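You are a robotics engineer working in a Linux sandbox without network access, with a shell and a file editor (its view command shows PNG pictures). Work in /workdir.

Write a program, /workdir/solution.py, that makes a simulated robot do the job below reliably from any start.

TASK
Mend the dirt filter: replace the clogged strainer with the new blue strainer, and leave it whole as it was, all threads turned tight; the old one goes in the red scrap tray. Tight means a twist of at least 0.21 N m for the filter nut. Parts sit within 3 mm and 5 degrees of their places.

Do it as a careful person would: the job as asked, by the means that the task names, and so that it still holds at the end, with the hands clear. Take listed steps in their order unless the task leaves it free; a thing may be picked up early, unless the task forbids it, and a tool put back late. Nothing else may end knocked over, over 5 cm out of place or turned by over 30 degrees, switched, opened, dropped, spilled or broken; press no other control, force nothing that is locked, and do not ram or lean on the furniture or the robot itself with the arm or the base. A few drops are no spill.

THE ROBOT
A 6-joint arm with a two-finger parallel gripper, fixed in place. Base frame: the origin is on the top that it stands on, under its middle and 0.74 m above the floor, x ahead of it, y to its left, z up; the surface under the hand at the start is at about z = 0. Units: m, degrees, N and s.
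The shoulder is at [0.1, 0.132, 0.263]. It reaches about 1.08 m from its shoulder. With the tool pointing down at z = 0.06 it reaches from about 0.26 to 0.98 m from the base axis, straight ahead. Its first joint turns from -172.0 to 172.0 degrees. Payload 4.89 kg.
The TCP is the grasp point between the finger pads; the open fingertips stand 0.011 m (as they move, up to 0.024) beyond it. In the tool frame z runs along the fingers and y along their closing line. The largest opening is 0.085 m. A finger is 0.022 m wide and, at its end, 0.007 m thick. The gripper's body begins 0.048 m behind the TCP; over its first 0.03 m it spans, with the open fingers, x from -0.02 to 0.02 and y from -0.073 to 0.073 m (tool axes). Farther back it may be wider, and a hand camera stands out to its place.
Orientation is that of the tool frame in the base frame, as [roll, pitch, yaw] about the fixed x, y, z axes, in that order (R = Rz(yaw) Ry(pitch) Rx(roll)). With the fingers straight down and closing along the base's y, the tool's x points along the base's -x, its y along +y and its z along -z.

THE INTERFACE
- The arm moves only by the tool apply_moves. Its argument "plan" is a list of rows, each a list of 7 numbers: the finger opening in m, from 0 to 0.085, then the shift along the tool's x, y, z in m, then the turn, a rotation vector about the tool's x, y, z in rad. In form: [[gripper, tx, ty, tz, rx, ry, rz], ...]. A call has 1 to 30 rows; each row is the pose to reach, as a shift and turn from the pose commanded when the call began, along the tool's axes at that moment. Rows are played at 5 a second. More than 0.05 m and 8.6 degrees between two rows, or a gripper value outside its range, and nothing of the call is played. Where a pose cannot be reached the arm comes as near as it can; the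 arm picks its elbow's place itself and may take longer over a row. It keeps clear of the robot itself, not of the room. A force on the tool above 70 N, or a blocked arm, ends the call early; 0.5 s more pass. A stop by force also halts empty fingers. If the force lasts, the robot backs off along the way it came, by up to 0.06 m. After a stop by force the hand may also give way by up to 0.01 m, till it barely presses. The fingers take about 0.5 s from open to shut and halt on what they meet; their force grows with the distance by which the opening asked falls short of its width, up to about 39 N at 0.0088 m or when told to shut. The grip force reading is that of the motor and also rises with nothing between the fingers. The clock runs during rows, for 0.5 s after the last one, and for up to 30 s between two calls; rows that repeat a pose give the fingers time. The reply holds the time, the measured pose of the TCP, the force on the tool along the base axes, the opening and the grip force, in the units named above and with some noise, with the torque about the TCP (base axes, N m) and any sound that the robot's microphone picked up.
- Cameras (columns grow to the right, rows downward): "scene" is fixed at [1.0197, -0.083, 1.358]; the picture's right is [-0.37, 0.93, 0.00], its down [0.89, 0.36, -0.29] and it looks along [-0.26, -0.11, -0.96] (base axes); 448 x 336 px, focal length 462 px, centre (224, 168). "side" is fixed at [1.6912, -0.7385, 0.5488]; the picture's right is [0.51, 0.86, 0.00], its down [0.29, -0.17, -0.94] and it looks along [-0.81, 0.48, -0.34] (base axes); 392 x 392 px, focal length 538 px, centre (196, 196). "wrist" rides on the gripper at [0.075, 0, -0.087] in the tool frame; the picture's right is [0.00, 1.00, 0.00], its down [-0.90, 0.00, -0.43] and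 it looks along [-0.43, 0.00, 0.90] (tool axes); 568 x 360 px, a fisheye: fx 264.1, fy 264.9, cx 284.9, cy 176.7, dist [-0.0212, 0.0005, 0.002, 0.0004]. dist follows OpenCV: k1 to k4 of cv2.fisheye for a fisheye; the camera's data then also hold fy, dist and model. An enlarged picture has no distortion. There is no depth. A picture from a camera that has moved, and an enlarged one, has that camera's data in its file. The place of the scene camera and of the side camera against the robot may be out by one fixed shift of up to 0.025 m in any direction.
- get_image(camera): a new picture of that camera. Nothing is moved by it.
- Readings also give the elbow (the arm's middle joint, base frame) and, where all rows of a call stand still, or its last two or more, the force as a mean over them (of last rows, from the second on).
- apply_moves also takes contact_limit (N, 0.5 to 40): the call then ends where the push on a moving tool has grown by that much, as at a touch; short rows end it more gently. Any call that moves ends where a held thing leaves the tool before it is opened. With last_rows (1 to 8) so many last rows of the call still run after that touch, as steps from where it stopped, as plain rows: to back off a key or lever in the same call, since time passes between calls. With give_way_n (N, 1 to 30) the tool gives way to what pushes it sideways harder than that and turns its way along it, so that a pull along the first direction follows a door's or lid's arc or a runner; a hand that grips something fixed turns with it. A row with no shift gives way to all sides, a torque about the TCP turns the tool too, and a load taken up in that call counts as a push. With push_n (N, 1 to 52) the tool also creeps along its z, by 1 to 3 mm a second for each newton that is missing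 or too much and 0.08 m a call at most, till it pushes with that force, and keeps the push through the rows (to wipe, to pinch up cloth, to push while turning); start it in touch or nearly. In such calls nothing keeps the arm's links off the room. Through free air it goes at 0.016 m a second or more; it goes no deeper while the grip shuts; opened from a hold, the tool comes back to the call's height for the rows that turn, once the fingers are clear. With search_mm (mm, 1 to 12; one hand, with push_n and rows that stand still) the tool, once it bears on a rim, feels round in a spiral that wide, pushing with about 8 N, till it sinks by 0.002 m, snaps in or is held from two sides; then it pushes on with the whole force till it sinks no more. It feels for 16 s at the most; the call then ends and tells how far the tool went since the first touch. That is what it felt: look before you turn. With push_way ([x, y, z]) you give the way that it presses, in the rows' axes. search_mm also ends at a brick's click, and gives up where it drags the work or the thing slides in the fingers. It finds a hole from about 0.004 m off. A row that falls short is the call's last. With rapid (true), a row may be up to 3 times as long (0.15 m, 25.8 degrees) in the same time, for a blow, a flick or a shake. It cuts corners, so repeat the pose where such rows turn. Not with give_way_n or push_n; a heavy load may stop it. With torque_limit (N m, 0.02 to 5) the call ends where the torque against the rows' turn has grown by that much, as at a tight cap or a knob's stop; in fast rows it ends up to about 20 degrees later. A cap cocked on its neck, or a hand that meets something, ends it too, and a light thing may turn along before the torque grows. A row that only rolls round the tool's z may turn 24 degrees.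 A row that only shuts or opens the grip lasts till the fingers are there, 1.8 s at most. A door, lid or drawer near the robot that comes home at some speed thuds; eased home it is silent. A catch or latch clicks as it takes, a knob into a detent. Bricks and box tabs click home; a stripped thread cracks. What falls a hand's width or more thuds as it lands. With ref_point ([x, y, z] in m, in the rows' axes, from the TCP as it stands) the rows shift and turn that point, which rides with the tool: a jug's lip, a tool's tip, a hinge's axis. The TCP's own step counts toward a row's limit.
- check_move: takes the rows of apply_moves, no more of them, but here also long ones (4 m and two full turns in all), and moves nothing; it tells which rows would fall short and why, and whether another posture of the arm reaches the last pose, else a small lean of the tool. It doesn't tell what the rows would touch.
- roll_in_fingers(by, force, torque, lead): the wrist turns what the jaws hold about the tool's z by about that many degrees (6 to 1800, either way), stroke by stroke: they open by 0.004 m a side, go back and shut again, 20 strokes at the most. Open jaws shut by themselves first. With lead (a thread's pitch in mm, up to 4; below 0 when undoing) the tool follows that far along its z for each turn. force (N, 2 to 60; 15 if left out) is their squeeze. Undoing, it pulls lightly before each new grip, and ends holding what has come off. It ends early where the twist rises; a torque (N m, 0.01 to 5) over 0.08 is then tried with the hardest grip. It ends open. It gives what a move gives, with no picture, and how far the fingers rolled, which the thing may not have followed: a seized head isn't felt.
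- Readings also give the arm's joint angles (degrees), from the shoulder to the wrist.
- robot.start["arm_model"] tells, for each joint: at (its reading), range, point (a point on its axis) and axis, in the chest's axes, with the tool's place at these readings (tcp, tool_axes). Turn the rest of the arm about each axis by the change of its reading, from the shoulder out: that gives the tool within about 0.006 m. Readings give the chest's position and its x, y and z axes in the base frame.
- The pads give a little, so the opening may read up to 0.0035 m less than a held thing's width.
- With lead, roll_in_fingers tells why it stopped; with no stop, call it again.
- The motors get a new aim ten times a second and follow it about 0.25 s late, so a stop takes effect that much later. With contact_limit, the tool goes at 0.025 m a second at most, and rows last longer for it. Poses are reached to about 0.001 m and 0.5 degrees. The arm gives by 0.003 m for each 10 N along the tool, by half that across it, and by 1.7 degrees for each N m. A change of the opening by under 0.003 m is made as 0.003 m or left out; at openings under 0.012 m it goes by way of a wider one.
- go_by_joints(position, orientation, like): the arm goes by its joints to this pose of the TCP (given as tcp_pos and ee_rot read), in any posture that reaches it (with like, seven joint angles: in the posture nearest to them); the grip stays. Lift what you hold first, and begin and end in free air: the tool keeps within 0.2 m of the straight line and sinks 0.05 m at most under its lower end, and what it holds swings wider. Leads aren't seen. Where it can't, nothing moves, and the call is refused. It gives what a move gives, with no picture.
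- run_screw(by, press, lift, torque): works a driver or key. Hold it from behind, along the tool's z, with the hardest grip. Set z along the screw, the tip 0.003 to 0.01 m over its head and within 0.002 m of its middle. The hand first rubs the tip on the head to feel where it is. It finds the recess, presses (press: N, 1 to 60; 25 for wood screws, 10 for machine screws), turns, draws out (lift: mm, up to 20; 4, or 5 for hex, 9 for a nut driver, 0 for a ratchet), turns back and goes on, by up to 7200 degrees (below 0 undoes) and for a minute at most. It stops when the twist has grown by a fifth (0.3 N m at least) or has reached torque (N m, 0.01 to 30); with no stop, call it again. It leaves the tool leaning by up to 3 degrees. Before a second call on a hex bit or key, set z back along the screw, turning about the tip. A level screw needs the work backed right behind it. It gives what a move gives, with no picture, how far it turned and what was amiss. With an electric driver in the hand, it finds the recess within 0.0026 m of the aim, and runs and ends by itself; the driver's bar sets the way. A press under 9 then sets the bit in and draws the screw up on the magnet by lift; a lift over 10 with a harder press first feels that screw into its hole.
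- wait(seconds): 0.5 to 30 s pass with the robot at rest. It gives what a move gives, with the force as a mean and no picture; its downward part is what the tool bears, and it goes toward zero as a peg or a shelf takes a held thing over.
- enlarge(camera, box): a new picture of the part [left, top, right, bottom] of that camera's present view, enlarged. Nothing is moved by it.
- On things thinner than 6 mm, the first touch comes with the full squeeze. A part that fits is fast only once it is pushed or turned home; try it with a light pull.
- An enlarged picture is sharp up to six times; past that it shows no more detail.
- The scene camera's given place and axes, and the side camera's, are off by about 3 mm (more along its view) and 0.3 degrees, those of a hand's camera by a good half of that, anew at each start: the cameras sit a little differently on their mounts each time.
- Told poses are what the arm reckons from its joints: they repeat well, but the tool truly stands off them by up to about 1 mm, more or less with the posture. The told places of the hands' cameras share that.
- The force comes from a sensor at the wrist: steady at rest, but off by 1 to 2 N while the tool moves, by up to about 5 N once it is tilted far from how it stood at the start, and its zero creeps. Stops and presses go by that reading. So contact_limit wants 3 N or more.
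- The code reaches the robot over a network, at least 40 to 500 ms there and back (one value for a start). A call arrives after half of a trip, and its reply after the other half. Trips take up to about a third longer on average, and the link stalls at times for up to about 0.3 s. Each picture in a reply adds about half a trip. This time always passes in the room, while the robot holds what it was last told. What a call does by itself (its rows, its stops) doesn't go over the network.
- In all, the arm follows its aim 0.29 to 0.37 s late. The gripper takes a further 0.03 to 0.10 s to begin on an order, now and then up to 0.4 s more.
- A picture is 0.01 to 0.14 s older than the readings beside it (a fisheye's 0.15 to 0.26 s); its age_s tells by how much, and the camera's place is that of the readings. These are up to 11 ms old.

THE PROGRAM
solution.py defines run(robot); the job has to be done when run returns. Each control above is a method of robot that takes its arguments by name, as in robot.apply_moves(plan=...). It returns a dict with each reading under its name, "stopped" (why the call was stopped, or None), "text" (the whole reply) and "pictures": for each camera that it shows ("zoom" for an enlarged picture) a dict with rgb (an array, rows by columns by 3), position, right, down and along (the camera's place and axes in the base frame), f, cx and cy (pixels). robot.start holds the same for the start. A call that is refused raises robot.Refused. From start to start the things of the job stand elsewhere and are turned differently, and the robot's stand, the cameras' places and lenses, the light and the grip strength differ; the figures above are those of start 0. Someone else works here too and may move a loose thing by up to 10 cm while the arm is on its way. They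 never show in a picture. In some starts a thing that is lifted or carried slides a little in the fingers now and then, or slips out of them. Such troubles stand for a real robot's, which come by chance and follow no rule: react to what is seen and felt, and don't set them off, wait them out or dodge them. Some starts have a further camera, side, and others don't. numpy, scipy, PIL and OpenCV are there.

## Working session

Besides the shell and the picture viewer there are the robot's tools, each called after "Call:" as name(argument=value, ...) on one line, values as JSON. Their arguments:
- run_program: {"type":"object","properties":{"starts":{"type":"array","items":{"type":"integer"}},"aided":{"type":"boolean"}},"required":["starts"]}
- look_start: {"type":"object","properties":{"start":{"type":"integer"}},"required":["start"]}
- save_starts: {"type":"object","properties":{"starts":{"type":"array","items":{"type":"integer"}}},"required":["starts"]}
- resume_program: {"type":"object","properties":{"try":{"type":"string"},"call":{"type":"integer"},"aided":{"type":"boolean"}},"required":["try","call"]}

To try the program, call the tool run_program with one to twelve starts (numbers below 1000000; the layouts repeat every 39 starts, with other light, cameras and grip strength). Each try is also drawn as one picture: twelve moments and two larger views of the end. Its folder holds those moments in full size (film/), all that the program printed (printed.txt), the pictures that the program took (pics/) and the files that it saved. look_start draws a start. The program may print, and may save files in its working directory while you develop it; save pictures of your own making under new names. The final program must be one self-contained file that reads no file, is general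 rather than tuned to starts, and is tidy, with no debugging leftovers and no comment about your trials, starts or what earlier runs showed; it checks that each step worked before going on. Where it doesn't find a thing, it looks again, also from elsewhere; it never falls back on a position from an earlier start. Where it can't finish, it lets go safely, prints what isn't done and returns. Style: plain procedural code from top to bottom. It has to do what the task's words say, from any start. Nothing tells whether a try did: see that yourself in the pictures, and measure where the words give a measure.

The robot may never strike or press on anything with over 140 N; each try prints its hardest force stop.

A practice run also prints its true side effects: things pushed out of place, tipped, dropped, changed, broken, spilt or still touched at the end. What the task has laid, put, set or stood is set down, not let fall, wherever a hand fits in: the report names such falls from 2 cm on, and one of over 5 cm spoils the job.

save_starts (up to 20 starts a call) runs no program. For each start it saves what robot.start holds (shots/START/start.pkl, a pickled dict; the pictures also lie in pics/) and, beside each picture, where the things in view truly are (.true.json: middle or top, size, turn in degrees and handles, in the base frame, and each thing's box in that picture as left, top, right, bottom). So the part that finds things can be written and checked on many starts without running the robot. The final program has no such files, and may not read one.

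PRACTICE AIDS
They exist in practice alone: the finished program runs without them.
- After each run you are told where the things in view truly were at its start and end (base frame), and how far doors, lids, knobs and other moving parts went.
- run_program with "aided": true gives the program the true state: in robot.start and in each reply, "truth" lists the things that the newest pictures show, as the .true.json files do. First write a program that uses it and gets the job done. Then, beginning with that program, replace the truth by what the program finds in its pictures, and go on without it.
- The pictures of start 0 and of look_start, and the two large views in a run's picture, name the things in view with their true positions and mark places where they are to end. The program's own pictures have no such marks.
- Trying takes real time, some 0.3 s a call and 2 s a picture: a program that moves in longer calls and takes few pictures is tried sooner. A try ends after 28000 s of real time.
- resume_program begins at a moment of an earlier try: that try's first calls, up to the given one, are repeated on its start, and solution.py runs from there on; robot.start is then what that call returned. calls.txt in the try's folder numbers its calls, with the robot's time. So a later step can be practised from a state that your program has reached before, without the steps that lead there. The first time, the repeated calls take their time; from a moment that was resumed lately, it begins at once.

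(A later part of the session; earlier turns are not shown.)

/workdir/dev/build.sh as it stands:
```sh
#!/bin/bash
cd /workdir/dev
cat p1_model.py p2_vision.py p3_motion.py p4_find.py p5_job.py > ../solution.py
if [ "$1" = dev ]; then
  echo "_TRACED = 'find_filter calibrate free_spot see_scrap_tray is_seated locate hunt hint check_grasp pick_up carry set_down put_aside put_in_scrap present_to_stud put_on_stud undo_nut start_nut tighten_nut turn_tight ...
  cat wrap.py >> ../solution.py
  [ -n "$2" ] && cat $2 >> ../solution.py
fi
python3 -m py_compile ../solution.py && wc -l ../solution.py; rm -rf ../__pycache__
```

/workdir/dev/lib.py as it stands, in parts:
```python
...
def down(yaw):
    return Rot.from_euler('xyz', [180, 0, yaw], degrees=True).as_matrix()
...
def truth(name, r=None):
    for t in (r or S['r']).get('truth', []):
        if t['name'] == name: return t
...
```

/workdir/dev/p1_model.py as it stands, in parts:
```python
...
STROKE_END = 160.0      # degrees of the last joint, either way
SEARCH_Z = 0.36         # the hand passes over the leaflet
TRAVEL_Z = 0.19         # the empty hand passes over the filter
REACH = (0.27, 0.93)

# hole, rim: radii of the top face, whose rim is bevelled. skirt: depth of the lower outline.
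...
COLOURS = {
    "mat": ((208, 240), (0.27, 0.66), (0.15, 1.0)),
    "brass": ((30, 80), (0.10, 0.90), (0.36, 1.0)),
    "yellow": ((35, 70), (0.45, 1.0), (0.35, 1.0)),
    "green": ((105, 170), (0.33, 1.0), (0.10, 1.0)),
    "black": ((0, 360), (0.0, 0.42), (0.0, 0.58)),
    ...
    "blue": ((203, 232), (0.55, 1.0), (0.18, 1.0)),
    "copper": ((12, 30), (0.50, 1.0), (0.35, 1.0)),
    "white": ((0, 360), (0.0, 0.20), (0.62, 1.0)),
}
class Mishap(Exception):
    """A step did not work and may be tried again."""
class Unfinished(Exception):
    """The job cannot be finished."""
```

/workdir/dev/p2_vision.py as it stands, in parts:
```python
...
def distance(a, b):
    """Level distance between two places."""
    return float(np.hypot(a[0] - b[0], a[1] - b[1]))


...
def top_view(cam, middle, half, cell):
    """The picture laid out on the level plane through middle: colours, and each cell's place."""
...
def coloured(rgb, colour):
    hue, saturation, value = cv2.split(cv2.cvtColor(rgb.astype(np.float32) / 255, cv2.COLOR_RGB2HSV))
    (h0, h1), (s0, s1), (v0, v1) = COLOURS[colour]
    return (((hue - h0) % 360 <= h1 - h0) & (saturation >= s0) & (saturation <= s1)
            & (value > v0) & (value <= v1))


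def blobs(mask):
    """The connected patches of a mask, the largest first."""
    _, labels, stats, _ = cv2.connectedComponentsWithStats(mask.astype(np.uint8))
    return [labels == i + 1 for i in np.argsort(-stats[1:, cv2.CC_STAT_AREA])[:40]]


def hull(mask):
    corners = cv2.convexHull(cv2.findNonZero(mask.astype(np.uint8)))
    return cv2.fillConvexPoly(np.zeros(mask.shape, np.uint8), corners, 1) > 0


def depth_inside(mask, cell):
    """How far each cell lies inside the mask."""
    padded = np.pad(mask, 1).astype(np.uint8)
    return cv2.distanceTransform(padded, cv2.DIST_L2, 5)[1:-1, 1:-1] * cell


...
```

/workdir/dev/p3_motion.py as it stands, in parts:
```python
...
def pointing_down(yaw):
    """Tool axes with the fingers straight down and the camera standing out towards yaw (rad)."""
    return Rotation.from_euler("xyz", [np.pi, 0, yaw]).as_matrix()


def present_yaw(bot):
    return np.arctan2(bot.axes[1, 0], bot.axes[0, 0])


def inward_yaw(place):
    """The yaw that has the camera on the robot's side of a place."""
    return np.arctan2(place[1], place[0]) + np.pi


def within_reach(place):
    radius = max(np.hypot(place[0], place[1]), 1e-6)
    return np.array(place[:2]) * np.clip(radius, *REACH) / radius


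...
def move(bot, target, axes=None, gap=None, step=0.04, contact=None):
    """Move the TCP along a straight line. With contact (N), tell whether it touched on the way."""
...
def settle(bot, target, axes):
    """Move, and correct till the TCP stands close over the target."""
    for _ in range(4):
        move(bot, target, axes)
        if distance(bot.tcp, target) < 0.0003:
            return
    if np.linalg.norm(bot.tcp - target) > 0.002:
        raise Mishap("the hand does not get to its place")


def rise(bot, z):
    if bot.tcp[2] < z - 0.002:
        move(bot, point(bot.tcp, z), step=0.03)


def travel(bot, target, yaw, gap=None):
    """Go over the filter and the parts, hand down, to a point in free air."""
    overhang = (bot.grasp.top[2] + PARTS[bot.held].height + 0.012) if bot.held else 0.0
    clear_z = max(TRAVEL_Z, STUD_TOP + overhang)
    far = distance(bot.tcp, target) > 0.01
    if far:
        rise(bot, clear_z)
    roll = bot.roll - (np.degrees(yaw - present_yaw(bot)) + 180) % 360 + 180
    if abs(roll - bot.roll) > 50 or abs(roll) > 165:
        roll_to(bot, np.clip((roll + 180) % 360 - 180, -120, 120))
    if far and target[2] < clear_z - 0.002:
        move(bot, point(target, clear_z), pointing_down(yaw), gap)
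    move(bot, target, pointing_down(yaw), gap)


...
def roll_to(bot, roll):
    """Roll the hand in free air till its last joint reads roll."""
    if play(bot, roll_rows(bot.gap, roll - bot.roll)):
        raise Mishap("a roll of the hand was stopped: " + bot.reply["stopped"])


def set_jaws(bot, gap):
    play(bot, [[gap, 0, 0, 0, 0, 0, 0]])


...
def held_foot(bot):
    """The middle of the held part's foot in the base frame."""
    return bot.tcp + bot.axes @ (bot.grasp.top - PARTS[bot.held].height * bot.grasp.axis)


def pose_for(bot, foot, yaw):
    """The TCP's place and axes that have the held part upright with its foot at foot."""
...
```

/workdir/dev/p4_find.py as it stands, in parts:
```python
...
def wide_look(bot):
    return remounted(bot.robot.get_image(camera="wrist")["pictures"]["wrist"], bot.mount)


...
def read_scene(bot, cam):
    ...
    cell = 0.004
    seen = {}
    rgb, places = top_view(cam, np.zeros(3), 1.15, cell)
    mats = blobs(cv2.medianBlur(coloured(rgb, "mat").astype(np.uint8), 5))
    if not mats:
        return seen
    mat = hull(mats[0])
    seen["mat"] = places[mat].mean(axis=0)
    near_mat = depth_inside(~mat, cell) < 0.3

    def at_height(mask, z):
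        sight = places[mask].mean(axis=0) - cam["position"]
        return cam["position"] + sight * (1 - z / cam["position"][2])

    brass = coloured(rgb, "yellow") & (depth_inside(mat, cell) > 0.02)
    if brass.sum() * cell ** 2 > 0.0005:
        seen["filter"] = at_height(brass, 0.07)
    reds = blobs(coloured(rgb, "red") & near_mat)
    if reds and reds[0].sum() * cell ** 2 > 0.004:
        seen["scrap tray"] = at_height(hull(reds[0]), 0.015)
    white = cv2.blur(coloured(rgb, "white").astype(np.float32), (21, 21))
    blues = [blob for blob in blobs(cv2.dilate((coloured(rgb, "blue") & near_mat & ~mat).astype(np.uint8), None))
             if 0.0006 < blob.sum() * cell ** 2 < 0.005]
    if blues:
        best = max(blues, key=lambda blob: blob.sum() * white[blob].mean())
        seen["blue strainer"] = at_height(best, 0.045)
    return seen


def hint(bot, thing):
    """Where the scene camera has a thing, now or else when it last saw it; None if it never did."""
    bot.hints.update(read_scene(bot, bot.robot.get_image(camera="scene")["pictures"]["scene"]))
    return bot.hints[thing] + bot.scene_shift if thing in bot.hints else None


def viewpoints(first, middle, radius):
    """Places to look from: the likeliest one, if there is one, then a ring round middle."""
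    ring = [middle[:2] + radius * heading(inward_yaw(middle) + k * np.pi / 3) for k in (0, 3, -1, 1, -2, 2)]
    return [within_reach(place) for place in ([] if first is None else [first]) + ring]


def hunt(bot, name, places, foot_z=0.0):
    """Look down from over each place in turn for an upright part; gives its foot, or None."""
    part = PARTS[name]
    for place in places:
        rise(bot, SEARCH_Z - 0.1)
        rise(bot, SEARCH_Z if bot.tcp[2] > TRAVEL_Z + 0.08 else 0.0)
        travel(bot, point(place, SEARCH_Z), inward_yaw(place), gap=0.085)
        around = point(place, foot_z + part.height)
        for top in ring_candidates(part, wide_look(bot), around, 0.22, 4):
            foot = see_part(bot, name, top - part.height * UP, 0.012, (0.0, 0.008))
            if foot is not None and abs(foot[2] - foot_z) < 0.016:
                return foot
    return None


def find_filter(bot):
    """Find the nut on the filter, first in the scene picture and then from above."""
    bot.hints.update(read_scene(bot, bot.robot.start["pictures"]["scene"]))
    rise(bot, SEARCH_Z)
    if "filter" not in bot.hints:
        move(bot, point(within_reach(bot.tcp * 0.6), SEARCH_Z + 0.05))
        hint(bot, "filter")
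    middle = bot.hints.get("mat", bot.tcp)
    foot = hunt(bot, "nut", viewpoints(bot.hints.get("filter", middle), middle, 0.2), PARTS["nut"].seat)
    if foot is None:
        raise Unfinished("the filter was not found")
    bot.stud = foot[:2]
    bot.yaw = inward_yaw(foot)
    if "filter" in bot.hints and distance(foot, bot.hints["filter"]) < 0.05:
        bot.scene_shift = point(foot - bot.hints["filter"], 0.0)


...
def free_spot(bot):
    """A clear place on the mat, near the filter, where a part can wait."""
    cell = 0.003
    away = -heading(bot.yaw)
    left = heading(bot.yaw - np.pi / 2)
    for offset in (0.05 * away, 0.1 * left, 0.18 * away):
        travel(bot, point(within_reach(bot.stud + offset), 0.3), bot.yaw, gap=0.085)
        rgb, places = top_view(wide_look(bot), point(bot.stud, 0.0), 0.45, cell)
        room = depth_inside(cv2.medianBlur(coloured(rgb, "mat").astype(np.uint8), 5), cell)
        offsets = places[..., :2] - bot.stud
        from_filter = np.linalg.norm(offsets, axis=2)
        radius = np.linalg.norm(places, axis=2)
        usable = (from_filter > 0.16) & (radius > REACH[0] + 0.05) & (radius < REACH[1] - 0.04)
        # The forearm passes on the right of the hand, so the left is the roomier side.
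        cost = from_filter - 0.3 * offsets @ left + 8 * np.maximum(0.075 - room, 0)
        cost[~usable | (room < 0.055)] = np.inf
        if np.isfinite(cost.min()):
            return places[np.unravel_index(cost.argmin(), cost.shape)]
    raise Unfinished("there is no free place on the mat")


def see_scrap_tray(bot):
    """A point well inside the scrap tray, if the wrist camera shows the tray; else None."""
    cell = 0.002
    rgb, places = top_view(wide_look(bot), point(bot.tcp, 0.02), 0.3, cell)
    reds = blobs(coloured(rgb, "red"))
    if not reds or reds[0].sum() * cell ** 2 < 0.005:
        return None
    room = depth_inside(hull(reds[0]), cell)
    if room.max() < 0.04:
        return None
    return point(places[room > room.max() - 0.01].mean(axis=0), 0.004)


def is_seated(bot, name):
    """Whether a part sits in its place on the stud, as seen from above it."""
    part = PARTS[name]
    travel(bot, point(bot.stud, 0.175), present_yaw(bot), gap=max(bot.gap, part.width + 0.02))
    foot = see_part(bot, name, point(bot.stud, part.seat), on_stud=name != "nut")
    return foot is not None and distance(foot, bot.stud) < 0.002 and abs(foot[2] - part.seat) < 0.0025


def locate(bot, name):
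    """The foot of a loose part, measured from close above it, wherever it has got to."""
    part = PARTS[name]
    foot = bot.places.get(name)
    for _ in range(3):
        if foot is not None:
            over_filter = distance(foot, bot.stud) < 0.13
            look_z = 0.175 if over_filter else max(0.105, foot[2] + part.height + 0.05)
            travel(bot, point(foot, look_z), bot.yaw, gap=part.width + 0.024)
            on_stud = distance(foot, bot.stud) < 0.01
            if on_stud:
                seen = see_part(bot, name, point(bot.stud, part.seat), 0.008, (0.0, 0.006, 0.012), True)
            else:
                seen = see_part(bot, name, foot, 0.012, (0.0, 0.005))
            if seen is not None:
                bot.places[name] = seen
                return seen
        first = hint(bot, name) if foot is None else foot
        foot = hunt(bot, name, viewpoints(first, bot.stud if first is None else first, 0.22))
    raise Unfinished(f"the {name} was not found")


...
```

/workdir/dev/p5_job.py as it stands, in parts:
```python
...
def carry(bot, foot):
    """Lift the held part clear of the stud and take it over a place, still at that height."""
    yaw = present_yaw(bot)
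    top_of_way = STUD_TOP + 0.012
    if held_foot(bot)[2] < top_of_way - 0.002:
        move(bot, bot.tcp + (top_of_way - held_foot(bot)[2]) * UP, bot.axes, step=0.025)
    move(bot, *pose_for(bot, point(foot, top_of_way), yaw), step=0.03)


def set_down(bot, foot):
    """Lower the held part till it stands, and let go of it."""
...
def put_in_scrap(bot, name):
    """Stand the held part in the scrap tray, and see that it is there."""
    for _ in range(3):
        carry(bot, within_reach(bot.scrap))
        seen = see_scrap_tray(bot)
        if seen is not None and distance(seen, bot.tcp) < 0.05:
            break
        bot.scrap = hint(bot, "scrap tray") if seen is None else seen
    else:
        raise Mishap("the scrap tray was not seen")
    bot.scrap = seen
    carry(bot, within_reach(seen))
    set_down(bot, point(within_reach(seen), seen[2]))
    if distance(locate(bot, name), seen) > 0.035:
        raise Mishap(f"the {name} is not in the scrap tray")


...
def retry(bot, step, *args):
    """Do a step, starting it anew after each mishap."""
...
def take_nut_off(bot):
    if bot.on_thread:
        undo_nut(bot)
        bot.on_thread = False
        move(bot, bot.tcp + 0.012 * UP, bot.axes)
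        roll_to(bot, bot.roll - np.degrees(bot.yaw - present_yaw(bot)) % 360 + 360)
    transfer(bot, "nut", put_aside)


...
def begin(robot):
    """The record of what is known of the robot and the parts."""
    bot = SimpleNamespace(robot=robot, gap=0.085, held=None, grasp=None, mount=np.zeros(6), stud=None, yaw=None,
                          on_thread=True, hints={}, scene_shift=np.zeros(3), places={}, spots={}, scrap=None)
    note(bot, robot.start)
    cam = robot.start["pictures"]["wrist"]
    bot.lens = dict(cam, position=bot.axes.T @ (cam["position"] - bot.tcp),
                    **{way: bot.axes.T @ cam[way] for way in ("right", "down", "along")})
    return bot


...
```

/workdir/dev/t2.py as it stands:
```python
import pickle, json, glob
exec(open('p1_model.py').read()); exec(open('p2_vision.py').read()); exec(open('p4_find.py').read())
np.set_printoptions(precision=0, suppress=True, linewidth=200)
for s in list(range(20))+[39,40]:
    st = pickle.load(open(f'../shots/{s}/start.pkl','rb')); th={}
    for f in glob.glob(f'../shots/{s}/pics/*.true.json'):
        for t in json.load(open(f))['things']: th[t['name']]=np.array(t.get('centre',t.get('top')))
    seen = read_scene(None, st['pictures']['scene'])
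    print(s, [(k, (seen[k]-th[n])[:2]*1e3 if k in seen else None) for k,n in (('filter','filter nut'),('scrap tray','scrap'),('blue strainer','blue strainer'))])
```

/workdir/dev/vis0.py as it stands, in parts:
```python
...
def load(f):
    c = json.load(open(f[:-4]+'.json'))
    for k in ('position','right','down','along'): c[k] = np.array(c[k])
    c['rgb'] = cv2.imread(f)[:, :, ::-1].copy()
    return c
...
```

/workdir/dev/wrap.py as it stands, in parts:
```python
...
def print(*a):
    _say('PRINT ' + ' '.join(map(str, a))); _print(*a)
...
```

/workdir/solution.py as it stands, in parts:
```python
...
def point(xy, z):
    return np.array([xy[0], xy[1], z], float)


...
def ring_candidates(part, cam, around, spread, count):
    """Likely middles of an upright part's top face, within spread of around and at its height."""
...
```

View /tmp/m.png

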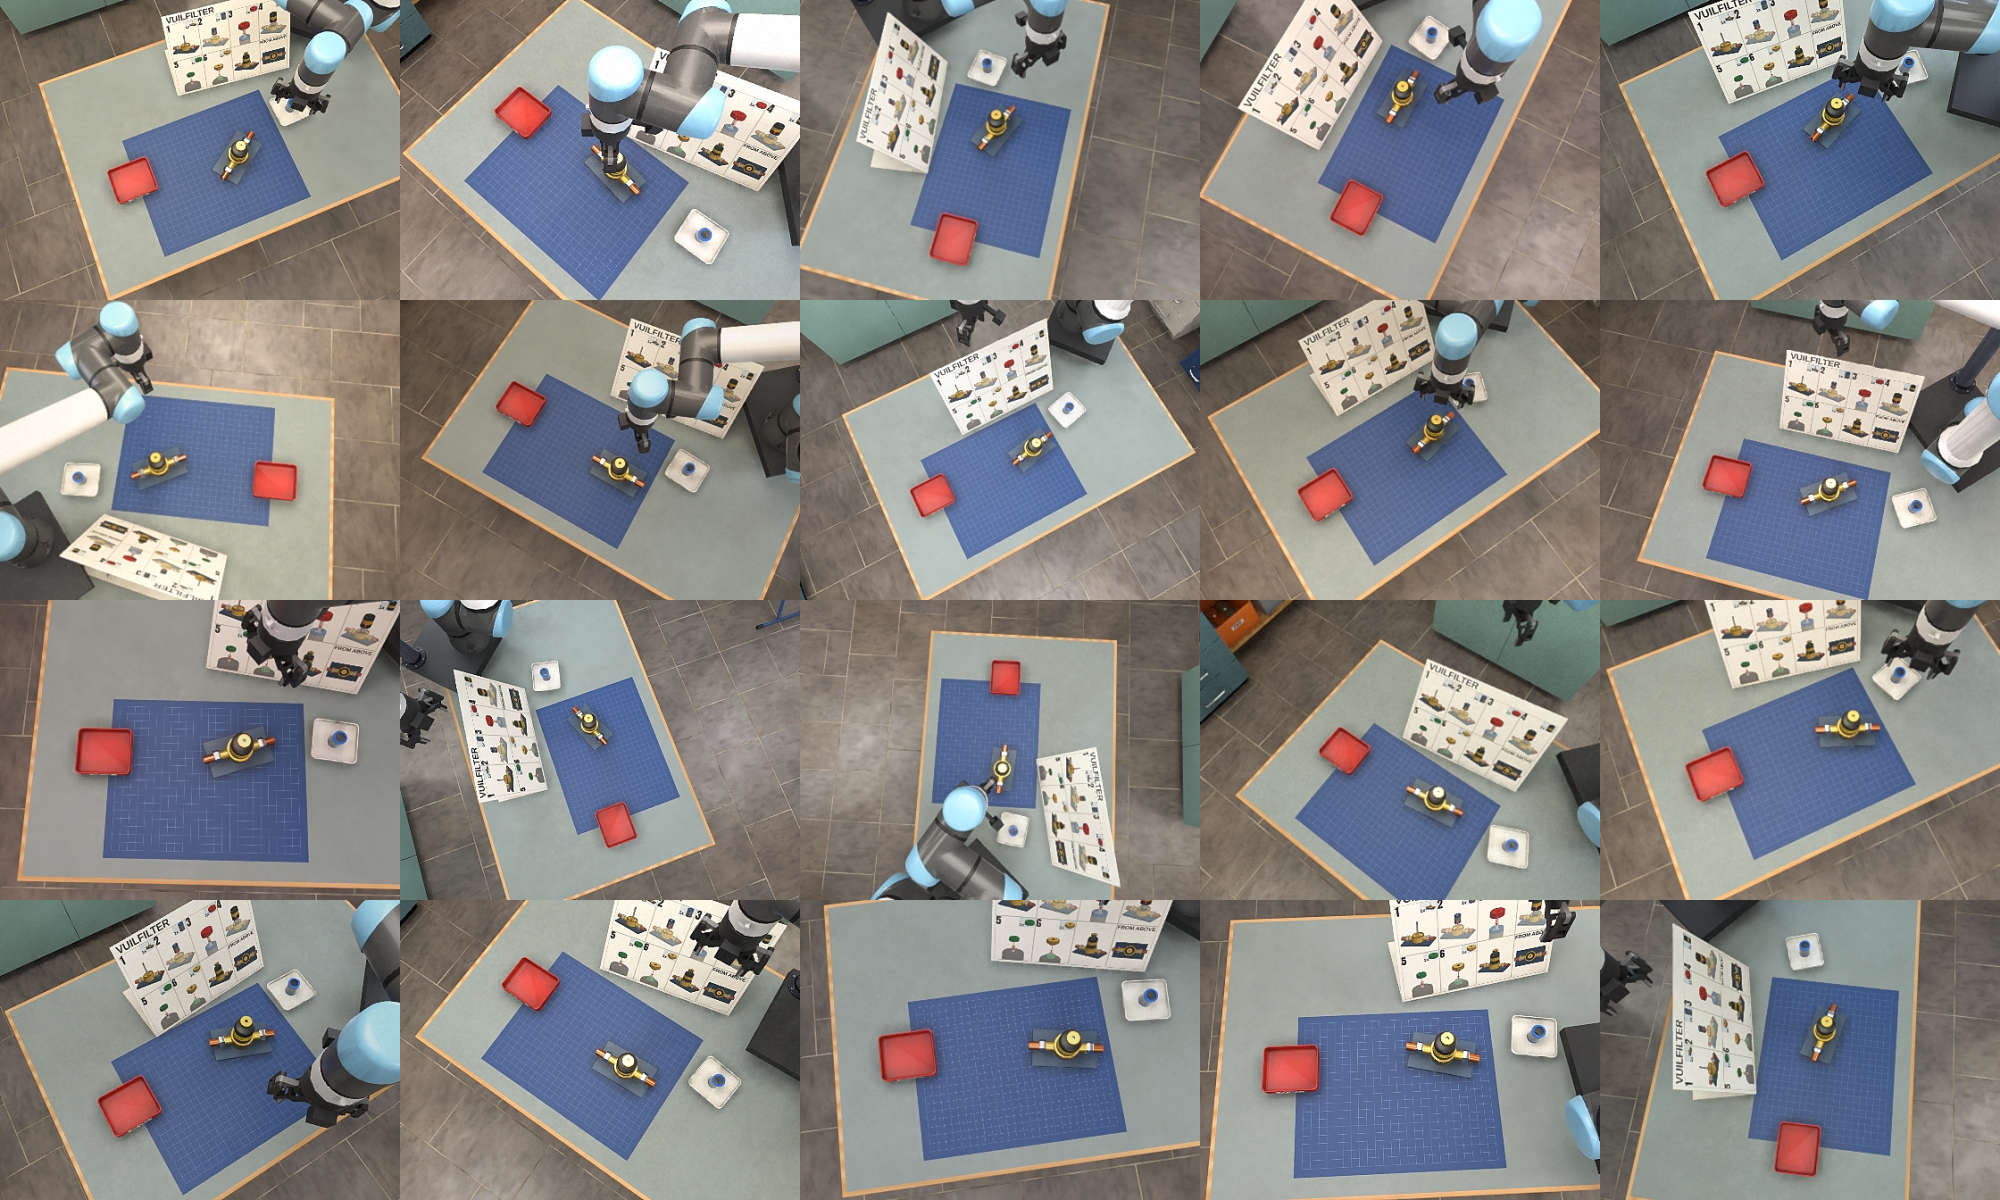

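```bash
cd /workdir/dev && cat > t3.py <<'EOF'
import pickle, json, glob
exec(open('p1_model.py').read()); exec(open('p2_vision.py').read())
np.set_printoptions(precision=2, suppress=True, linewidth=200)
COLOURS['bluish']=((205,240),(0.27,1.0),(0.15,1.0))
tiles=[]
for s in list(range(20))+[39,40]:
    st = pickle.load(open(f'../shots/{s}/start.pkl','rb')); th={}
    for f in glob.glob(f'../shots/{s}/pics/*.true.json'):
        for t in json.load(open(f))['things']: th[t['name']]=np.array(t.get('centre',t.get('top')))
    cam=st['pictures']['scene']; cell=0.004
    rgb, places = top_view(cam, np.zeros(3), 1.15, cell)
    mats = blobs(cv2.medianBlur(coloured(rgb, "mat").astype(np.uint8), 5)); mat=hull(mats[0])
    out=depth_inside(~mat, cell)
    white = cv2.blur(coloured(rgb, "white").astype(np.float32), (21, 21))
    res=[]
    for b in blobs(cv2.dilate((coloured(rgb,'bluish')&(out>0.012)&(out<0.3)).astype(np.uint8),None)):
        sight = places[b].mean(axis=0) - cam["position"]; p=cam["position"] + sight * (1 - .035 / cam["position"][2])
        res.append((round(b.sum()*cell**2*1e4,1), round(float(white[b].mean()),2), int(distance(p, th['blue strainer'])*1e3)))
    print(s, res[:6])
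EOF
python3 t3.py
```

```text
0 [(np.float64(10.6), 0.31, 25)]
1 [(np.float64(38.7), 0.12, 483), (np.float64(17.3), 0.79, 18), (np.float64(16.5), 0.41, 310), (np.float64(4.6), 0.36, 305), (np.float64(1.9), 0.59, 229), (np.float64(1.9), 0.38, 512)]
2 [(np.float64(17.3), 0.7, 16)]
3 [(np.float64(17.9), 0.69, 20), (np.float64(3.2), 0.87, 445), (np.float64(3.0), 0.0, 197), (np.float64(1.4), 0.0, 227), (np.float64(1.4), 0.12, 243)]
4 [(np.float64(19.8), 0.52, 27), (np.float64(8.6), 0.7, 374), (np.float64(6.1), 0.56, 593), (np.float64(5.9), 0.56, 267), (np.float64(5.6), 0.46, 514), (np.float64(5.6), 0.59, 542)]
5 [(np.float64(15.5), 0.78, 23)]
6 [(np.float64(16.2), 0.72, 19), (np.float64(1.4), 0.13, 321)]
7 [(np.float64(17.0), 0.78, 9), (np.float64(3.0), 0.86, 387), (np.float64(1.4), 0.68, 461)]
8 [(np.float64(12.8), 0.41, 41)]
9 [(np.float64(17.0), 0.76, 11), (np.float64(1.4), 0.38, 189), (np.float64(1.4), 0.04, 165)]
10 [(np.float64(17.6), 0.64, 16), (np.float64(1.4), 0.52, 188)]
11 [(np.float64(42.2), 0.0, 979), (np.float64(18.6), 0.72, 7), (np.float64(4.8), 0.84, 372), (np.float64(4.3), 0.68, 474), (np.float64(4.2), 0.55, 161), (np.float64(3.7), 0.63, 425)]
12 [(np.float64(15.2), 0.79, 17), (np.float64(2.2), 0.89, 334)]
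13 [(np.float64(17.3), 0.76, 8)]
14 [(np.float64(17.8), 0.62, 18)]
15 [(np.float64(19.4), 0.58, 6), (np.float64(4.8), 0.61, 464), (np.float64(4.6), 0.13, 277), (np.float64(4.5), 0.0, 272), (np.float64(4.2), 0.54, 418), (np.float64(4.0), 0.81, 391)]
16 [(np.float64(17.9), 0.71, 13), (np.float64(4.8), 0.83, 528), (np.float64(3.8), 0.65, 584), (np.float64(3.4), 0.53, 279), (np.float64(3.4), 0.57, 270), (np.float64(2.9), 0.7, 335)]
17 [(np.float64(19.0), 0.63, 28), (np.float64(6.4), 0.36, 459), (np.float64(5.9), 0.49, 408), (np.float64(5.4), 0.51, 158), (np.float64(5.1), 0.57, 168), (np.float64(5.0), 0.65, 269)]
18 [(np.float64(18.9), 0.67, 25), (np.float64(5.9), 0.58, 262), (np.float64(5.6), 0.59, 411), (np.float64(5.6), 0.68, 450), (np.float64(5.0), 0.7, 243), (np.float64(4.3), 0.62, 230)]
19 [(np.float64(19.4), 0.64, 3), (np.float64(3.8), 0.72, 524), (np.float64(3.5), 0.82, 442), (np.float64(2.2), 0.64, 477), (np.float64(2.2), 0.66, 319)]
39 [(np.float64(18.4), 0.77, 22), (np.float64(5.4), 0.67, 443), (np.float64(5.0), 0.63, 393), (np.float64(4.5), 0.55, 170), (np.float64(4.3), 0.55, 201), (np.float64(4.0), 0.68, 217)]
40 [(np.float64(18.9), 0.66, 16), (np.float64(5.9), 0.66, 452), (np.float64(3.5), 0.48, 252), (np.float64(3.5), 0.58, 415), (np.float64(3.4), 0.81, 426), (np.float64(3.2), 0.52, 220)]
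```

```bash
cd /workdir/dev && python3 - <<'EOF'
import pickle, json, glob, numpy as np
np.set_printoptions(precision=3, suppress=True, linewidth=200)
for s in list(range(20))+[39,40]:
    st = pickle.load(open(f'../shots/{s}/start.pkl','rb')); th={}
    for f in glob.glob(f'../shots/{s}/pics/*.true.json'):
        for t in json.load(open(f))['things']: th[t['name']]=np.array(t.get('centre',t.get('top')))
    pol=lambda p:(round(float(np.hypot(p[0],p[1])),2), int(np.degrees(np.arctan2(p[1],p[0]))))
    print(s, 'tcp',pol(st['tcp_pos']), st['tcp_pos'][2], 'j',st['joint angles'], 'chest',st['chest position'][2], 'filter',pol(th['filter nut']),'scrap',pol(th['scrap']),'blue',pol(th['blue strainer']), 'leaf', pol(th['dirt filter leaflet']) if 'dirt filter leaflet' in th else None)
print(st['arm_model'])
print(json.load(open(f))['things'])
EOF
```

```text
0 tcp (0.54, 0) 0.3291 j [-16.9, -2.0, 0.0, 109.3, 107.3, 90.0, -16.9] chest 0.2632 filter (0.65, -9) scrap (0.94, -25) blue (0.4, 0) leaf (0.41, -42)
1 tcp (0.64, -5) 0.3199 j [-19.1, 11.7, 0.0, 95.7, 107.5, 90.0, -19.1] chest 0.2631 filter (0.61, -8) scrap (0.93, -17) blue (0.38, 15) leaf (0.4, -30)
2 tcp (0.61, 8) 0.3829 j [-4.3, 6.2, 0.0, 92.7, 98.8, 90.0, -4.3] chest 0.263 filter (0.57, -1) scrap (0.87, -21) blue (0.36, 13) leaf None
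3 tcp (0.58, -10) 0.3537 j [-26.0, 3.6, 0.0, 99.8, 103.4, 90.0, -26.0] chest 0.2631 filter (0.49, -22) scrap (0.85, -33) blue (0.3, -3) leaf None
4 tcp (0.56, -58) 0.3302 j [-78.8, 5.7, 0.0, 101.1, 106.9, 90.0, -78.8] chest 0.2629 filter (0.59, -64) scrap (0.92, -55) blue (0.36, -88) leaf (0.77, -83)
5 tcp (0.61, 16) 0.3088 j [4.3, 8.4, 0.0, 101.3, 109.7, 90.0, 4.3] chest 0.2629 filter (0.51, 0) scrap (0.84, -17) blue (0.29, 22) leaf None
6 tcp (0.56, -3) 0.3038 j [-19.8, 2.3, 0.0, 108.9, 111.1, 90.0, -19.8] chest 0.263 filter (0.61, 0) scrap (0.94, -19) blue (0.38, 6) leaf (0.42, -34)
7 tcp (0.47, 48) 0.3191 j [35.9, -8.7, 0.0, 116.8, 108.1, 90.0, 35.9] chest 0.2629 filter (0.54, 89) scrap (0.91, 72) blue (0.34, 100) leaf (0.44, 59)
8 tcp (0.62, -1) 0.3602 j [-15.6, 7.5, 0.0, 94.6, 102.1, 89.9, -15.6] chest 0.263 filter (0.57, -2) scrap (0.92, -19) blue (0.37, 7) leaf None
9 tcp (0.51, -52) 0.3329 j [-74.5, -2.0, 0.0, 108.8, 106.7, 90.0, -74.5] chest 0.2629 filter (0.5, -9) scrap (0.81, -22) blue (0.29, 18) leaf (0.42, -45)
10 tcp (0.55, -12) 0.3485 j [-30.2, -0.7, 0.0, 105.0, 104.3, 90.0, -30.1] chest 0.2628 filter (0.62, -5) scrap (0.94, -16) blue (0.4, 11) leaf (0.39, -32)
11 tcp (0.45, -49) 0.3672 j [-75.1, -13.1, 0.0, 113.1, 100.0, 90.0, -75.0] chest 0.263 filter (0.62, -9) scrap (0.95, -24) blue (0.36, 1) leaf (0.47, -38)
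12 tcp (0.43, -53) 0.3162 j [-80.1, -12.9, 0.0, 120.6, 107.6, 90.0, -80.1] chest 0.263 filter (0.54, -60) scrap (0.91, -54) blue (0.33, -78) leaf (0.54, -92)
13 tcp (0.6, -63) 0.3106 j [-82.7, 12.2, 0.0, 96.5, 108.7, 90.0, -82.7] chest 0.2631 filter (0.59, -16) scrap (0.91, -26) blue (0.38, 2) leaf (0.53, -41)
14 tcp (0.51, 2) 0.3243 j [-14.6, -6.6, 0.0, 114.3, 107.7, 90.0, -14.6] chest 0.2631 filter (0.58, -5) scrap (0.93, -23) blue (0.36, 6) leaf (0.49, -39)
15 tcp (0.61, -39) 0.3633 j [-57.2, 9.0, 0.0, 92.4, 101.4, 90.0, -57.2] chest 0.263 filter (0.57, -66) scrap (0.92, -56) blue (0.41, -87) leaf None
16 tcp (0.44, -72) 0.3627 j [-98.8, -11.3, 0.0, 112.4, 101.1, 89.9, -98.8] chest 0.2631 filter (0.6, -52) scrap (0.9, -71) blue (0.35, -41) leaf (0.52, -89)
17 tcp (0.43, -27) 0.3679 j [-51.7, -17.9, 0.0, 116.3, 98.4, 90.0, -51.7] chest 0.2629 filter (0.57, -5) scrap (0.9, -24) blue (0.34, 9) leaf (0.36, -36)
18 tcp (0.45, -53) 0.3693 j [-79.3, -12.8, 0.0, 112.5, 99.8, 90.0, -79.3] chest 0.2631 filter (0.5, -26) scrap (0.87, -15) blue (0.3, -50) leaf (0.59, -56)
19 tcp (0.55, -54) 0.3492 j [-74.7, 3.2, 0.0, 100.9, 104.3, 90.0, -74.7] chest 0.263 filter (0.62, -11) scrap (0.91, -27) blue (0.36, 4) leaf (0.52, -42)
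39 tcp (0.62, -51) 0.2816 j [-69.1, 14.1, 0.0, 98.7, 112.7, 90.0, -69.1] chest 0.2631 filter (0.65, -9) scrap (0.94, -25) blue (0.4, 0) leaf (0.41, -43)
40 tcp (0.48, 10) 0.3697 j [-6.8, -11.8, 0.0, 111.7, 99.9, 90.0, -6.8] chest 0.2629 filter (0.61, -8) scrap (0.93, -17) blue (0.38, 15) leaf (0.4, -30)
{'at': [-6.83, -11.82, 0.0, 111.7, 99.93, 90.04, -6.82], 'range': [[-170.0, 170.0], [-95.0, 112.0], [0.0, 0.0], [2.0, 164.0], [-66.0, 273.0], [-170.0, 170.0], [-175.0, 175.0]], 'point': [[0.06, 0.0, 0.0], [0.0764, 0.137, 0.0], [0.0764, 0.137, 0.0], [-0.0256, 0.0173, 0.416], [0.3579, -0.0286, 0.3487], [0.373, 0.0975, 0.3487], [0.4723, 0.0855, 0.2488]], 'axis': [[0.0, 0.0, 1.0], [0.119, 0.9929, 0.0], [0.0, 0.0, 0.0], [0.119, 0.9929, 0.0], [-0.119, -0.9929, 0.0], [-0.9929, 0.119, -0.0007], [0.0006, -0.0008, -1.0]], 'slides': [False, False, False, False, False, False, False], 'tcp': [0.4724, 0.0854, 0.1067], 'tool_axes': [[-1.0, 0.0002, -0.0006], [0.0002, 1.0, -0.0008], [0.0006, -0.0008, -1.0]]}
[{'name': 'filter head', 'centre': [0.607, -0.089, 0.066], 'size': [0.19, 0.1, 0.132], 'yaw': 133.0, 'tilt': 0, 'foot_top_z': [0.0, 0.132], 'box': [194, 152, 279, 208]}, {'name': 'blue strainer', 'centre': [0.368, 0.099, 0.027], 'size': [0.036, 0.036, 0.046], 'yaw': 144.0, 'tilt': 0, 'foot_top_z': [0.004, 0.05], 'box': [360, 173, 382, 194]}, {'name': 'filter bowl', 'centre': [0.607, -0.089, 0.08], 'size': [0.055, 0.055, 0.068], 'yaw': 133.0, 'tilt': 0, 'foot_top_z': [0.046, 0.114], 'box': [224, 152, 250, 185]}, {'name': 'seal collar', 'centre': [0.607, -0.089, 0.118], 'size': [0.025, 0.025, 0.009], 'yaw': 133.0, 'tilt': 0, 'foot_top_z': [0.114, 0.123]}, {'name': 'filter nut', 'centre': [0.607, -0.089, 0.131], 'size': [0.032, 0.032, 0.016], 'yaw': 133.0, 'tilt': 0, 'foot_top_z': [0.123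, 0.139], 'box': [230, 152, 245, 168]}, {'name': 'scrap', 'top': [0.892, -0.276, 0.004], 'size': [0.134, 0.114], 'yaw': 141.0}, {'name': 'spares tray', 'centre': [0.368, 0.099, 0.007], 'size': [0.12, 0.11, 0.014], 'yaw': 144.0, 'tilt': 0, 'foot_top_z': [0.0, 0.014], 'box': [341, 162, 397, 210]}, {'name': 'dirt filter leaflet', 'centre': [0.34, -0.204, 0.133], 'size': [0.42, 0.193, 0.265], 'yaw': 156.0, 'tilt': 0, 'foot_top_z': [0.0, 0.265], 'box': [205, 0, 407, 133]}]
```

```bash
cd /workdir/dev && python3 - <<'EOF'
import re,pickle
print({tuple(pickle.load(open(f'../shots/{s}/start.pkl','rb'))['arm_model']['point'][0]) for s in list(range(20))+[39,40]})
def sub(f, a, b, n=1):
    s=open(f).read(); assert s.count(a)>=1, (f,a); 
    if n==1: assert s.count(a)==1,(f,a,s.count(a))
    open(f,'w').write(s.replace(a,b))
sub('p1_model.py','REACH = (0.27, 0.93)\n','')
sub('p1_model.py','''    "copper": ((12, 30), (0.50, 1.0), (0.35, 1.0)),\n''','''    "bluish": ((205, 240), (0.27, 1.0), (0.15, 1.0)),\n''')
sub('p3_motion.py','''def within_reach(place):
    radius = max(np.hypot(place[0], place[1]), 1e-6)
    return np.array(place[:2]) * np.clip(radius, *REACH) / radius
''','''def within_reach(bot, place, z):
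    """The point at height z nearest to a place that the TCP reaches with the hand down."""
    radius = max(distance(place, bot.column), 1e-6)
    return point(bot.column + (place[:2] - bot.column) * np.clip(radius, 0.22, 0.91 - 0.6 * z ** 2) / radius, z)
''')
sub('p3_motion.py','''    roll = bot.roll - (np.degrees(yaw - present_yaw(bot)) + 180) % 360 + 180
    if abs(roll - bot.roll) > 50 or abs(roll) > 165:
        roll_to(bot, np.clip((roll + 180) % 360 - 180, -120, 120))
''','''    face(bot, yaw - inward_yaw(target) + inward_yaw(bot.tcp))
''')
sub('p3_motion.py','''def set_jaws(''','''def face(bot, yaw):
    """Roll the hand to a yaw that lies far off, the way round that keeps its last joint in range."""
    roll = (bot.roll - np.degrees(yaw - present_yaw(bot)) + 180) % 360 - 180
    if abs(roll - bot.roll) > 40:
        roll_to(bot, np.clip(roll, -STROKE_END, STROKE_END))


def set_jaws(''')
sub('p4_find.py','''    blues = [blob for blob in blobs(cv2.dilate((coloured(rgb, "blue") & near_mat & ~mat).astype(np.uint8), None))
             if 0.0006 < blob.sum() * cell ** 2 < 0.005]
''','''    bluish = coloured(rgb, "bluish") & near_mat & (off_mat > 0.012)
    blues = [blob for blob in blobs(cv2.dilate(bluish.astype(np.uint8), None))
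             if 0.001 < blob.sum() * cell ** 2 < 0.003 and white[blob].mean() > 0.25]
''')
sub('p4_find.py','''    near_mat = depth_inside(~mat, cell) < 0.3
''','''    off_mat = depth_inside(~mat, cell)
    near_mat = off_mat < 0.3
''')
sub('p4_find.py','''    return [within_reach(place) for place in ([] if first is None else [first]) + ring]
''','''    return ([] if first is None else [first]) + ring


def look_down_from(bot, place):
    """A wrist picture from high over a place, where the hand passes over everything."""
    move(bot, within_reach(bot, bot.tcp, SEARCH_Z), gap=bot.gap if bot.held else 0.085)
    travel(bot, within_reach(bot, place, SEARCH_Z), inward_yaw(place))
    return wide_look(bot)
''')
sub('p4_find.py','''        rise(bot, SEARCH_Z - 0.1)
        rise(bot, SEARCH_Z if bot.tcp[2] > TRAVEL_Z + 0.08 else 0.0)
        travel(bot, point(place, SEARCH_Z), inward_yaw(place), gap=0.085)
        around = point(place, foot_z + part.height)
        for top in ring_candidates(part, wide_look(bot), around, 0.22, 4):
''','''        cam = look_down_from(bot, place)
        for top in ring_candidates(part, cam, point(place, foot_z + part.height), 0.22, 4):
''')
sub('p4_find.py','''    rise(bot, SEARCH_Z)
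    if "filter" not in bot.hints:
        move(bot, point(within_reach(bot.tcp * 0.6), SEARCH_Z + 0.05))
''','''    if "filter" not in bot.hints:
        look_down_from(bot, bot.tcp * 0.6)
''')
sub('p4_find.py','''travel(bot, point(within_reach(bot.stud + offset), 0.3), bot.yaw, gap=0.085)''','''travel(bot, within_reach(bot, bot.stud + offset, 0.3), bot.yaw, gap=0.085)''')
sub('p4_find.py','''        radius = np.linalg.norm(places, axis=2)
        usable = (from_filter > 0.16) & (radius > REACH[0] + 0.05) & (radius < REACH[1] - 0.04)
''','''        radius = np.linalg.norm(places[..., :2] - bot.column, axis=2)
        usable = (from_filter > 0.16) & (radius > 0.3) & (radius < 0.82)
''')
sub('p4_find.py','''def see_scrap_tray(bot):
    """A point well inside the scrap tray, if the wrist camera shows the tray; else None."""
    cell = 0.002
    rgb, places = top_view(wide_look(bot), point(bot.tcp, 0.02), 0.3, cell)
''','''def see_scrap_tray(cam, around):
    """A point well inside the scrap tray, if a wrist picture shows the tray; else None."""
    cell = 0.002
    rgb, places = top_view(cam, point(around, 0.02), 0.3, cell)
''')
sub('p4_find.py','''def is_seated(''','''def find_scrap_tray(bot):
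    """Look for the scrap tray from above, first where the scene camera has it."""
    first = hint(bot, "scrap tray")
    for place in viewpoints(first, bot.hints.get("mat", bot.stud), 0.3):
        seen = see_scrap_tray(look_down_from(bot, place), place)
        if seen is not None:
            return seen
    raise Unfinished("the scrap tray was not found")


def is_seated(''')
sub('p5_job.py','''    for _ in range(3):
        carry(bot, within_reach(bot.scrap))
        seen = see_scrap_tray(bot)
        if seen is not None and distance(seen, bot.tcp) < 0.05:
            break
        bot.scrap = hint(bot, "scrap tray") if seen is None else seen
    else:
        raise Mishap("the scrap tray was not seen")
    bot.scrap = seen
    carry(bot, within_reach(seen))
    set_down(bot, point(within_reach(seen), seen[2]))
    if distance(locate(bot, name), seen) > 0.035:
''','''    for _ in range(4):
        carry(bot, within_reach(bot, bot.scrap, 0.2))
        seen = see_scrap_tray(wide_look(bot), bot.tcp)
        bot.scrap = find_scrap_tray(bot) if seen is None else seen
        if seen is not None and distance(seen, bot.tcp) < 0.05:
            break
    else:
        raise Mishap("the hand did not get over the scrap tray")
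    set_down(bot, within_reach(bot, seen, seen[2]))
    if distance(locate(bot, name), seen) > 0.035:
''')
sub('p5_job.py','''        roll_to(bot, bot.roll - np.degrees(bot.yaw - present_yaw(bot)) % 360 + 360)
''','''        face(bot, bot.yaw)
''')
sub('p5_job.py','''        bot.scrap = hint(bot, "scrap tray")
''','''        bot.scrap = retry(bot, find_scrap_tray)
''')
sub('p5_job.py','''    cam = robot.start["pictures"]["wrist"]
''','''    bot.column = np.add(robot.start["chest position"], robot.start["arm_model"]["point"][0])[:2]
    cam = robot.start["pictures"]["wrist"]
''')
sub('build.sh','see_scrap_tray ','find_scrap_tray ')
EOF
cat > wrap.py <<'EOF'


# ================= development logging (not part of the final program)
import functools as _ft, pickle as _pk, traceback as _tb
np.set_printoptions(precision=4, suppress=True, linewidth=220)
_LOG = []; _REC = []; _REPLAY = None; _HOOKS = {}
def _say(s):
    _LOG.append(s)
def _pack(r):
    if isinstance(r, Exception): return ('refused', str(r))
    return dict(r, pictures={k: dict(c, rgb=cv2.imencode('.png', c['rgb'])[1]) for k, c in r.get('pictures', {}).items()})
def _unpack(r):
    return dict(r, pictures={k: dict(c, rgb=cv2.imdecode(c['rgb'], 1)) for k, c in r['pictures'].items()})
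class _Proxy:
    def __init__(self, robot):
        self._r = robot; self.start = robot.start; self.Refused = robot.Refused; self.n = 0; self.truth = {}; self.old = []
        if _REPLAY:
            self.old = _pk.load(open(_REPLAY[0], 'rb'))[:_REPLAY[1] + 1]
            self.start = _unpack(self.old[0][1])
        _REC.append(('start', _pack(self.start)))
    def __getattr__(self, k):
        f = getattr(self._r, k)
        def call(**kw):
            if self.n + 1 < len(self.old):
                name, r = self.old[self.n + 1]
                assert name == k, (self.n + 1, name, k)
                r = _unpack(r)
            else:
                try:
                    r = f(**kw)
                except self._r.Refused as e:
                    _say(f'REFUSED {k} {e}'); raise
            self.n += 1
            _REC.append((k, _pack(r)))
            if k in ('enlarge', 'get_image'):
                tr = [(t['name'], t.get('centre', t.get('top')), t.get('tilt')) for t in r.get('truth', [])]
                ch = [t for t in tr if self.truth.get(t[0]) != t]; self.truth.update({t[0]: t for t in tr})
                _say(f"  #{self.n} {k} {kw} {ch or ''}")
            else:
                ex = [l for l in r['text'].split('\n') if l.split(':')[0] not in ('time','tcp_pos','ee_rot','contact_force','torque','finger_gap','finger_force','joint angles','elbow','chest position','chest axes','mean force') and not l.startswith('joints allow')]
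                _say(f"  #{self.n} t={r['time']} n={len(kw.get('plan', []))} p={r['tcp_pos']} r={r['ee_rot']} j7={r['joint angles'][-1]} F={r.get('mean force', r['contact_force'])} Tz={r['torque'][2]} g={r['finger_gap']} ff={r['finger_force']} {ex or ''}")
            return r
        return call
def _trace(name):
    f = globals()[name]
    @_ft.wraps(f)
    def g(bot, *a, **k):
        args = [x.__name__ if callable(x) else x for x in a if isinstance(x, (str, np.ndarray, float)) or callable(x)]
        _say(f'> {name} {args}')
        try:
            r = f(bot, *a, **k)
        except Exception as e:
            _say(f'! {name}: {type(e).__name__} {e}'); raise
        extra = {'check_grasp': lambda: vars(bot.grasp), 'calibrate': lambda: (bot.mount*1000, bot.places['nut'])}.get(name, str)()
        if r is not None or extra: _say(f'< {name} {r} {extra}')
        return r
    globals()[name] = g
for _n in _TRACED:
    if _n in globals(): _trace(_n)
_mr = measure_ring
def measure_ring(*a, **k):
    r = _mr(*a, **k); _say(f'    ring {None if r is None else (r.top, np.round(np.degrees(r.axis[:2]),1), round(r.quality,2))}'); return r
_print = print
def print(*a):
    _say('PRINT ' + ' '.join(map(str, a))); _print(*a)
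_run = run
def run(robot):
    try:
        _run(_Proxy(robot))
    except Exception:
        _say(_tb.format_exc()); raise
    finally:
        open('log.txt', 'w').write('\n'.join(_LOG) + '\n')
        _pk.dump(_REC, open('replies.pkl', 'wb'))
EOF
./build.sh dev; python3 -m pyflakes ../solution.py 2>&1 | head; python3 t2.py | cut -c1-150; df -h /workdir | tail -1; python3 -c "
import pickle; print(pickle.load(open('../shots/0/start.pkl','rb')).keys())"
```

```text
{(0.06, 0.0, 0.0)}
1023 ../solution.py
python3.13: No module named pyflakes
0 [('filter', array([10., -0.])), ('scrap tray', array([-18.,  -6.])), ('blue strainer', array([-18., -12.]))]
1 [('filter', array([-25.,  24.])), ('scrap tray', array([-10., -15.])), ('blue strainer', array([-13.,  -9.]))]
2 [('filter', array([ 8., 11.])), ('scrap tray', array([ 3., 15.])), ('blue strainer', array([ 2., 13.]))]
3 [('filter', array([ 6., 12.])), ('scrap tray', array([-0., 13.])), ('blue strainer', array([-1., 17.]))]
4 [('filter', array([ 1., 13.])), ('scrap tray', array([-9., 12.])), ('blue strainer', array([-14.,  17.]))]
5 [('filter', array([-19.,   3.])), ('scrap tray', array([-13.,   9.])), ('blue strainer', array([-16.,  13.]))]
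6 [('filter', array([22., -1.])), ('scrap tray', array([ 19., -18.])), ('blue strainer', array([ 18., -10.]))]
7 [('filter', array([ 5., 41.])), ('scrap tray', array([ 5., 18.])), ('blue strainer', array([ 1., 14.]))]
8 [('filter', array([-19., -11.])), ('scrap tray', array([-25.,  -9.])), ('blue strainer', array([-34., -12.]))]
9 [('filter', array([ 6., 24.])), ('scrap tray', array([-3.,  6.])), ('blue strainer', array([-5.,  8.]))]
10 [('filter', array([3., 6.])), ('scrap tray', array([ -6., -10.])), ('blue strainer', array([-12.,  -3.]))]
11 [('filter', array([ 19., -26.])), ('scrap tray', array([  6., -15.])), ('blue strainer', array([  4., -11.]))]
12 [('filter', array([ 9., -1.])), ('scrap tray', array([ 18., -15.])), ('blue strainer', array([ 17., -11.]))]
13 [('filter', array([23., 18.])), ('scrap tray', array([14., -5.])), ('blue strainer', array([12.,  1.]))]
14 [('filter', array([  9., -20.])), ('scrap tray', array([ -1., -23.])), ('blue strainer', array([ -2., -18.]))]
15 [('filter', array([16.,  5.])), ('scrap tray', array([13.,  0.])), ('blue strainer', array([9., 5.]))]
16 [('filter', array([17., -7.])), ('scrap tray', array([ -1., -23.])), ('blue strainer', array([  2., -16.]))]
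17 [('filter', array([-6.,  8.])), ('scrap tray', array([-20.,   2.])), ('blue strainer', array([-22.,   6.]))]
18 [('filter', array([ 7., -4.])), ('scrap tray', array([ 10., -26.])), ('blue strainer', array([ -0., -22.]))]
19 [('filter', array([ 12., -18.])), ('scrap tray', array([  9., -12.])), ('blue strainer', array([ 2., -7.]))]
39 [('filter', array([18., 14.])), ('scrap tray', array([ 5., 13.])), ('blue strainer', array([ 1., 20.]))]
40 [('filter', array([30.,  8.])), ('scrap tray', array([ 22., -13.])), ('blue strainer', array([ 18., -10.]))]
/dev/vda        252G  1.5G   80G   2% /
dict_keys(['stopped', 'text', 'time', 'tcp_pos', 'ee_rot', 'contact_force', 'torque', 'finger_gap', 'finger_force', 'joint angles', 'elbow', 'chest position', 'chest axes', 'pictures', 'arm_model'])
```

```bash
cd /workdir/dev && cat > sub.py <<'EOF'
def sub(f, a, b):
    s=open(f).read(); assert s.count(a)==1,(f,a,s.count(a))
    open(f,'w').write(s.replace(a,b))
EOF
python3 - <<'EOF'
from sub import sub
sub('p3_motion.py','''    if far and target[2] < clear_z - 0.002:
        move(bot, point(target, clear_z), pointing_down(yaw), gap)
''','''    if far and target[2] < bot.tcp[2] - 0.005:
        move(bot, within_reach(bot, target, bot.tcp[2]), pointing_down(yaw), gap)
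''')
sub('p5_job.py','''    move(bot, *pose_for(bot, point(foot, top_of_way), yaw), step=0.03)
''','''    elif held_foot(bot)[2] > top_of_way + 0.05:
        move(bot, within_reach(bot, foot, bot.tcp[2]), step=0.03)
    move(bot, *pose_for(bot, point(foot, top_of_way), yaw), step=0.03)
''')
EOF
./build.sh dev
```

```text
1025 ../solution.py
```

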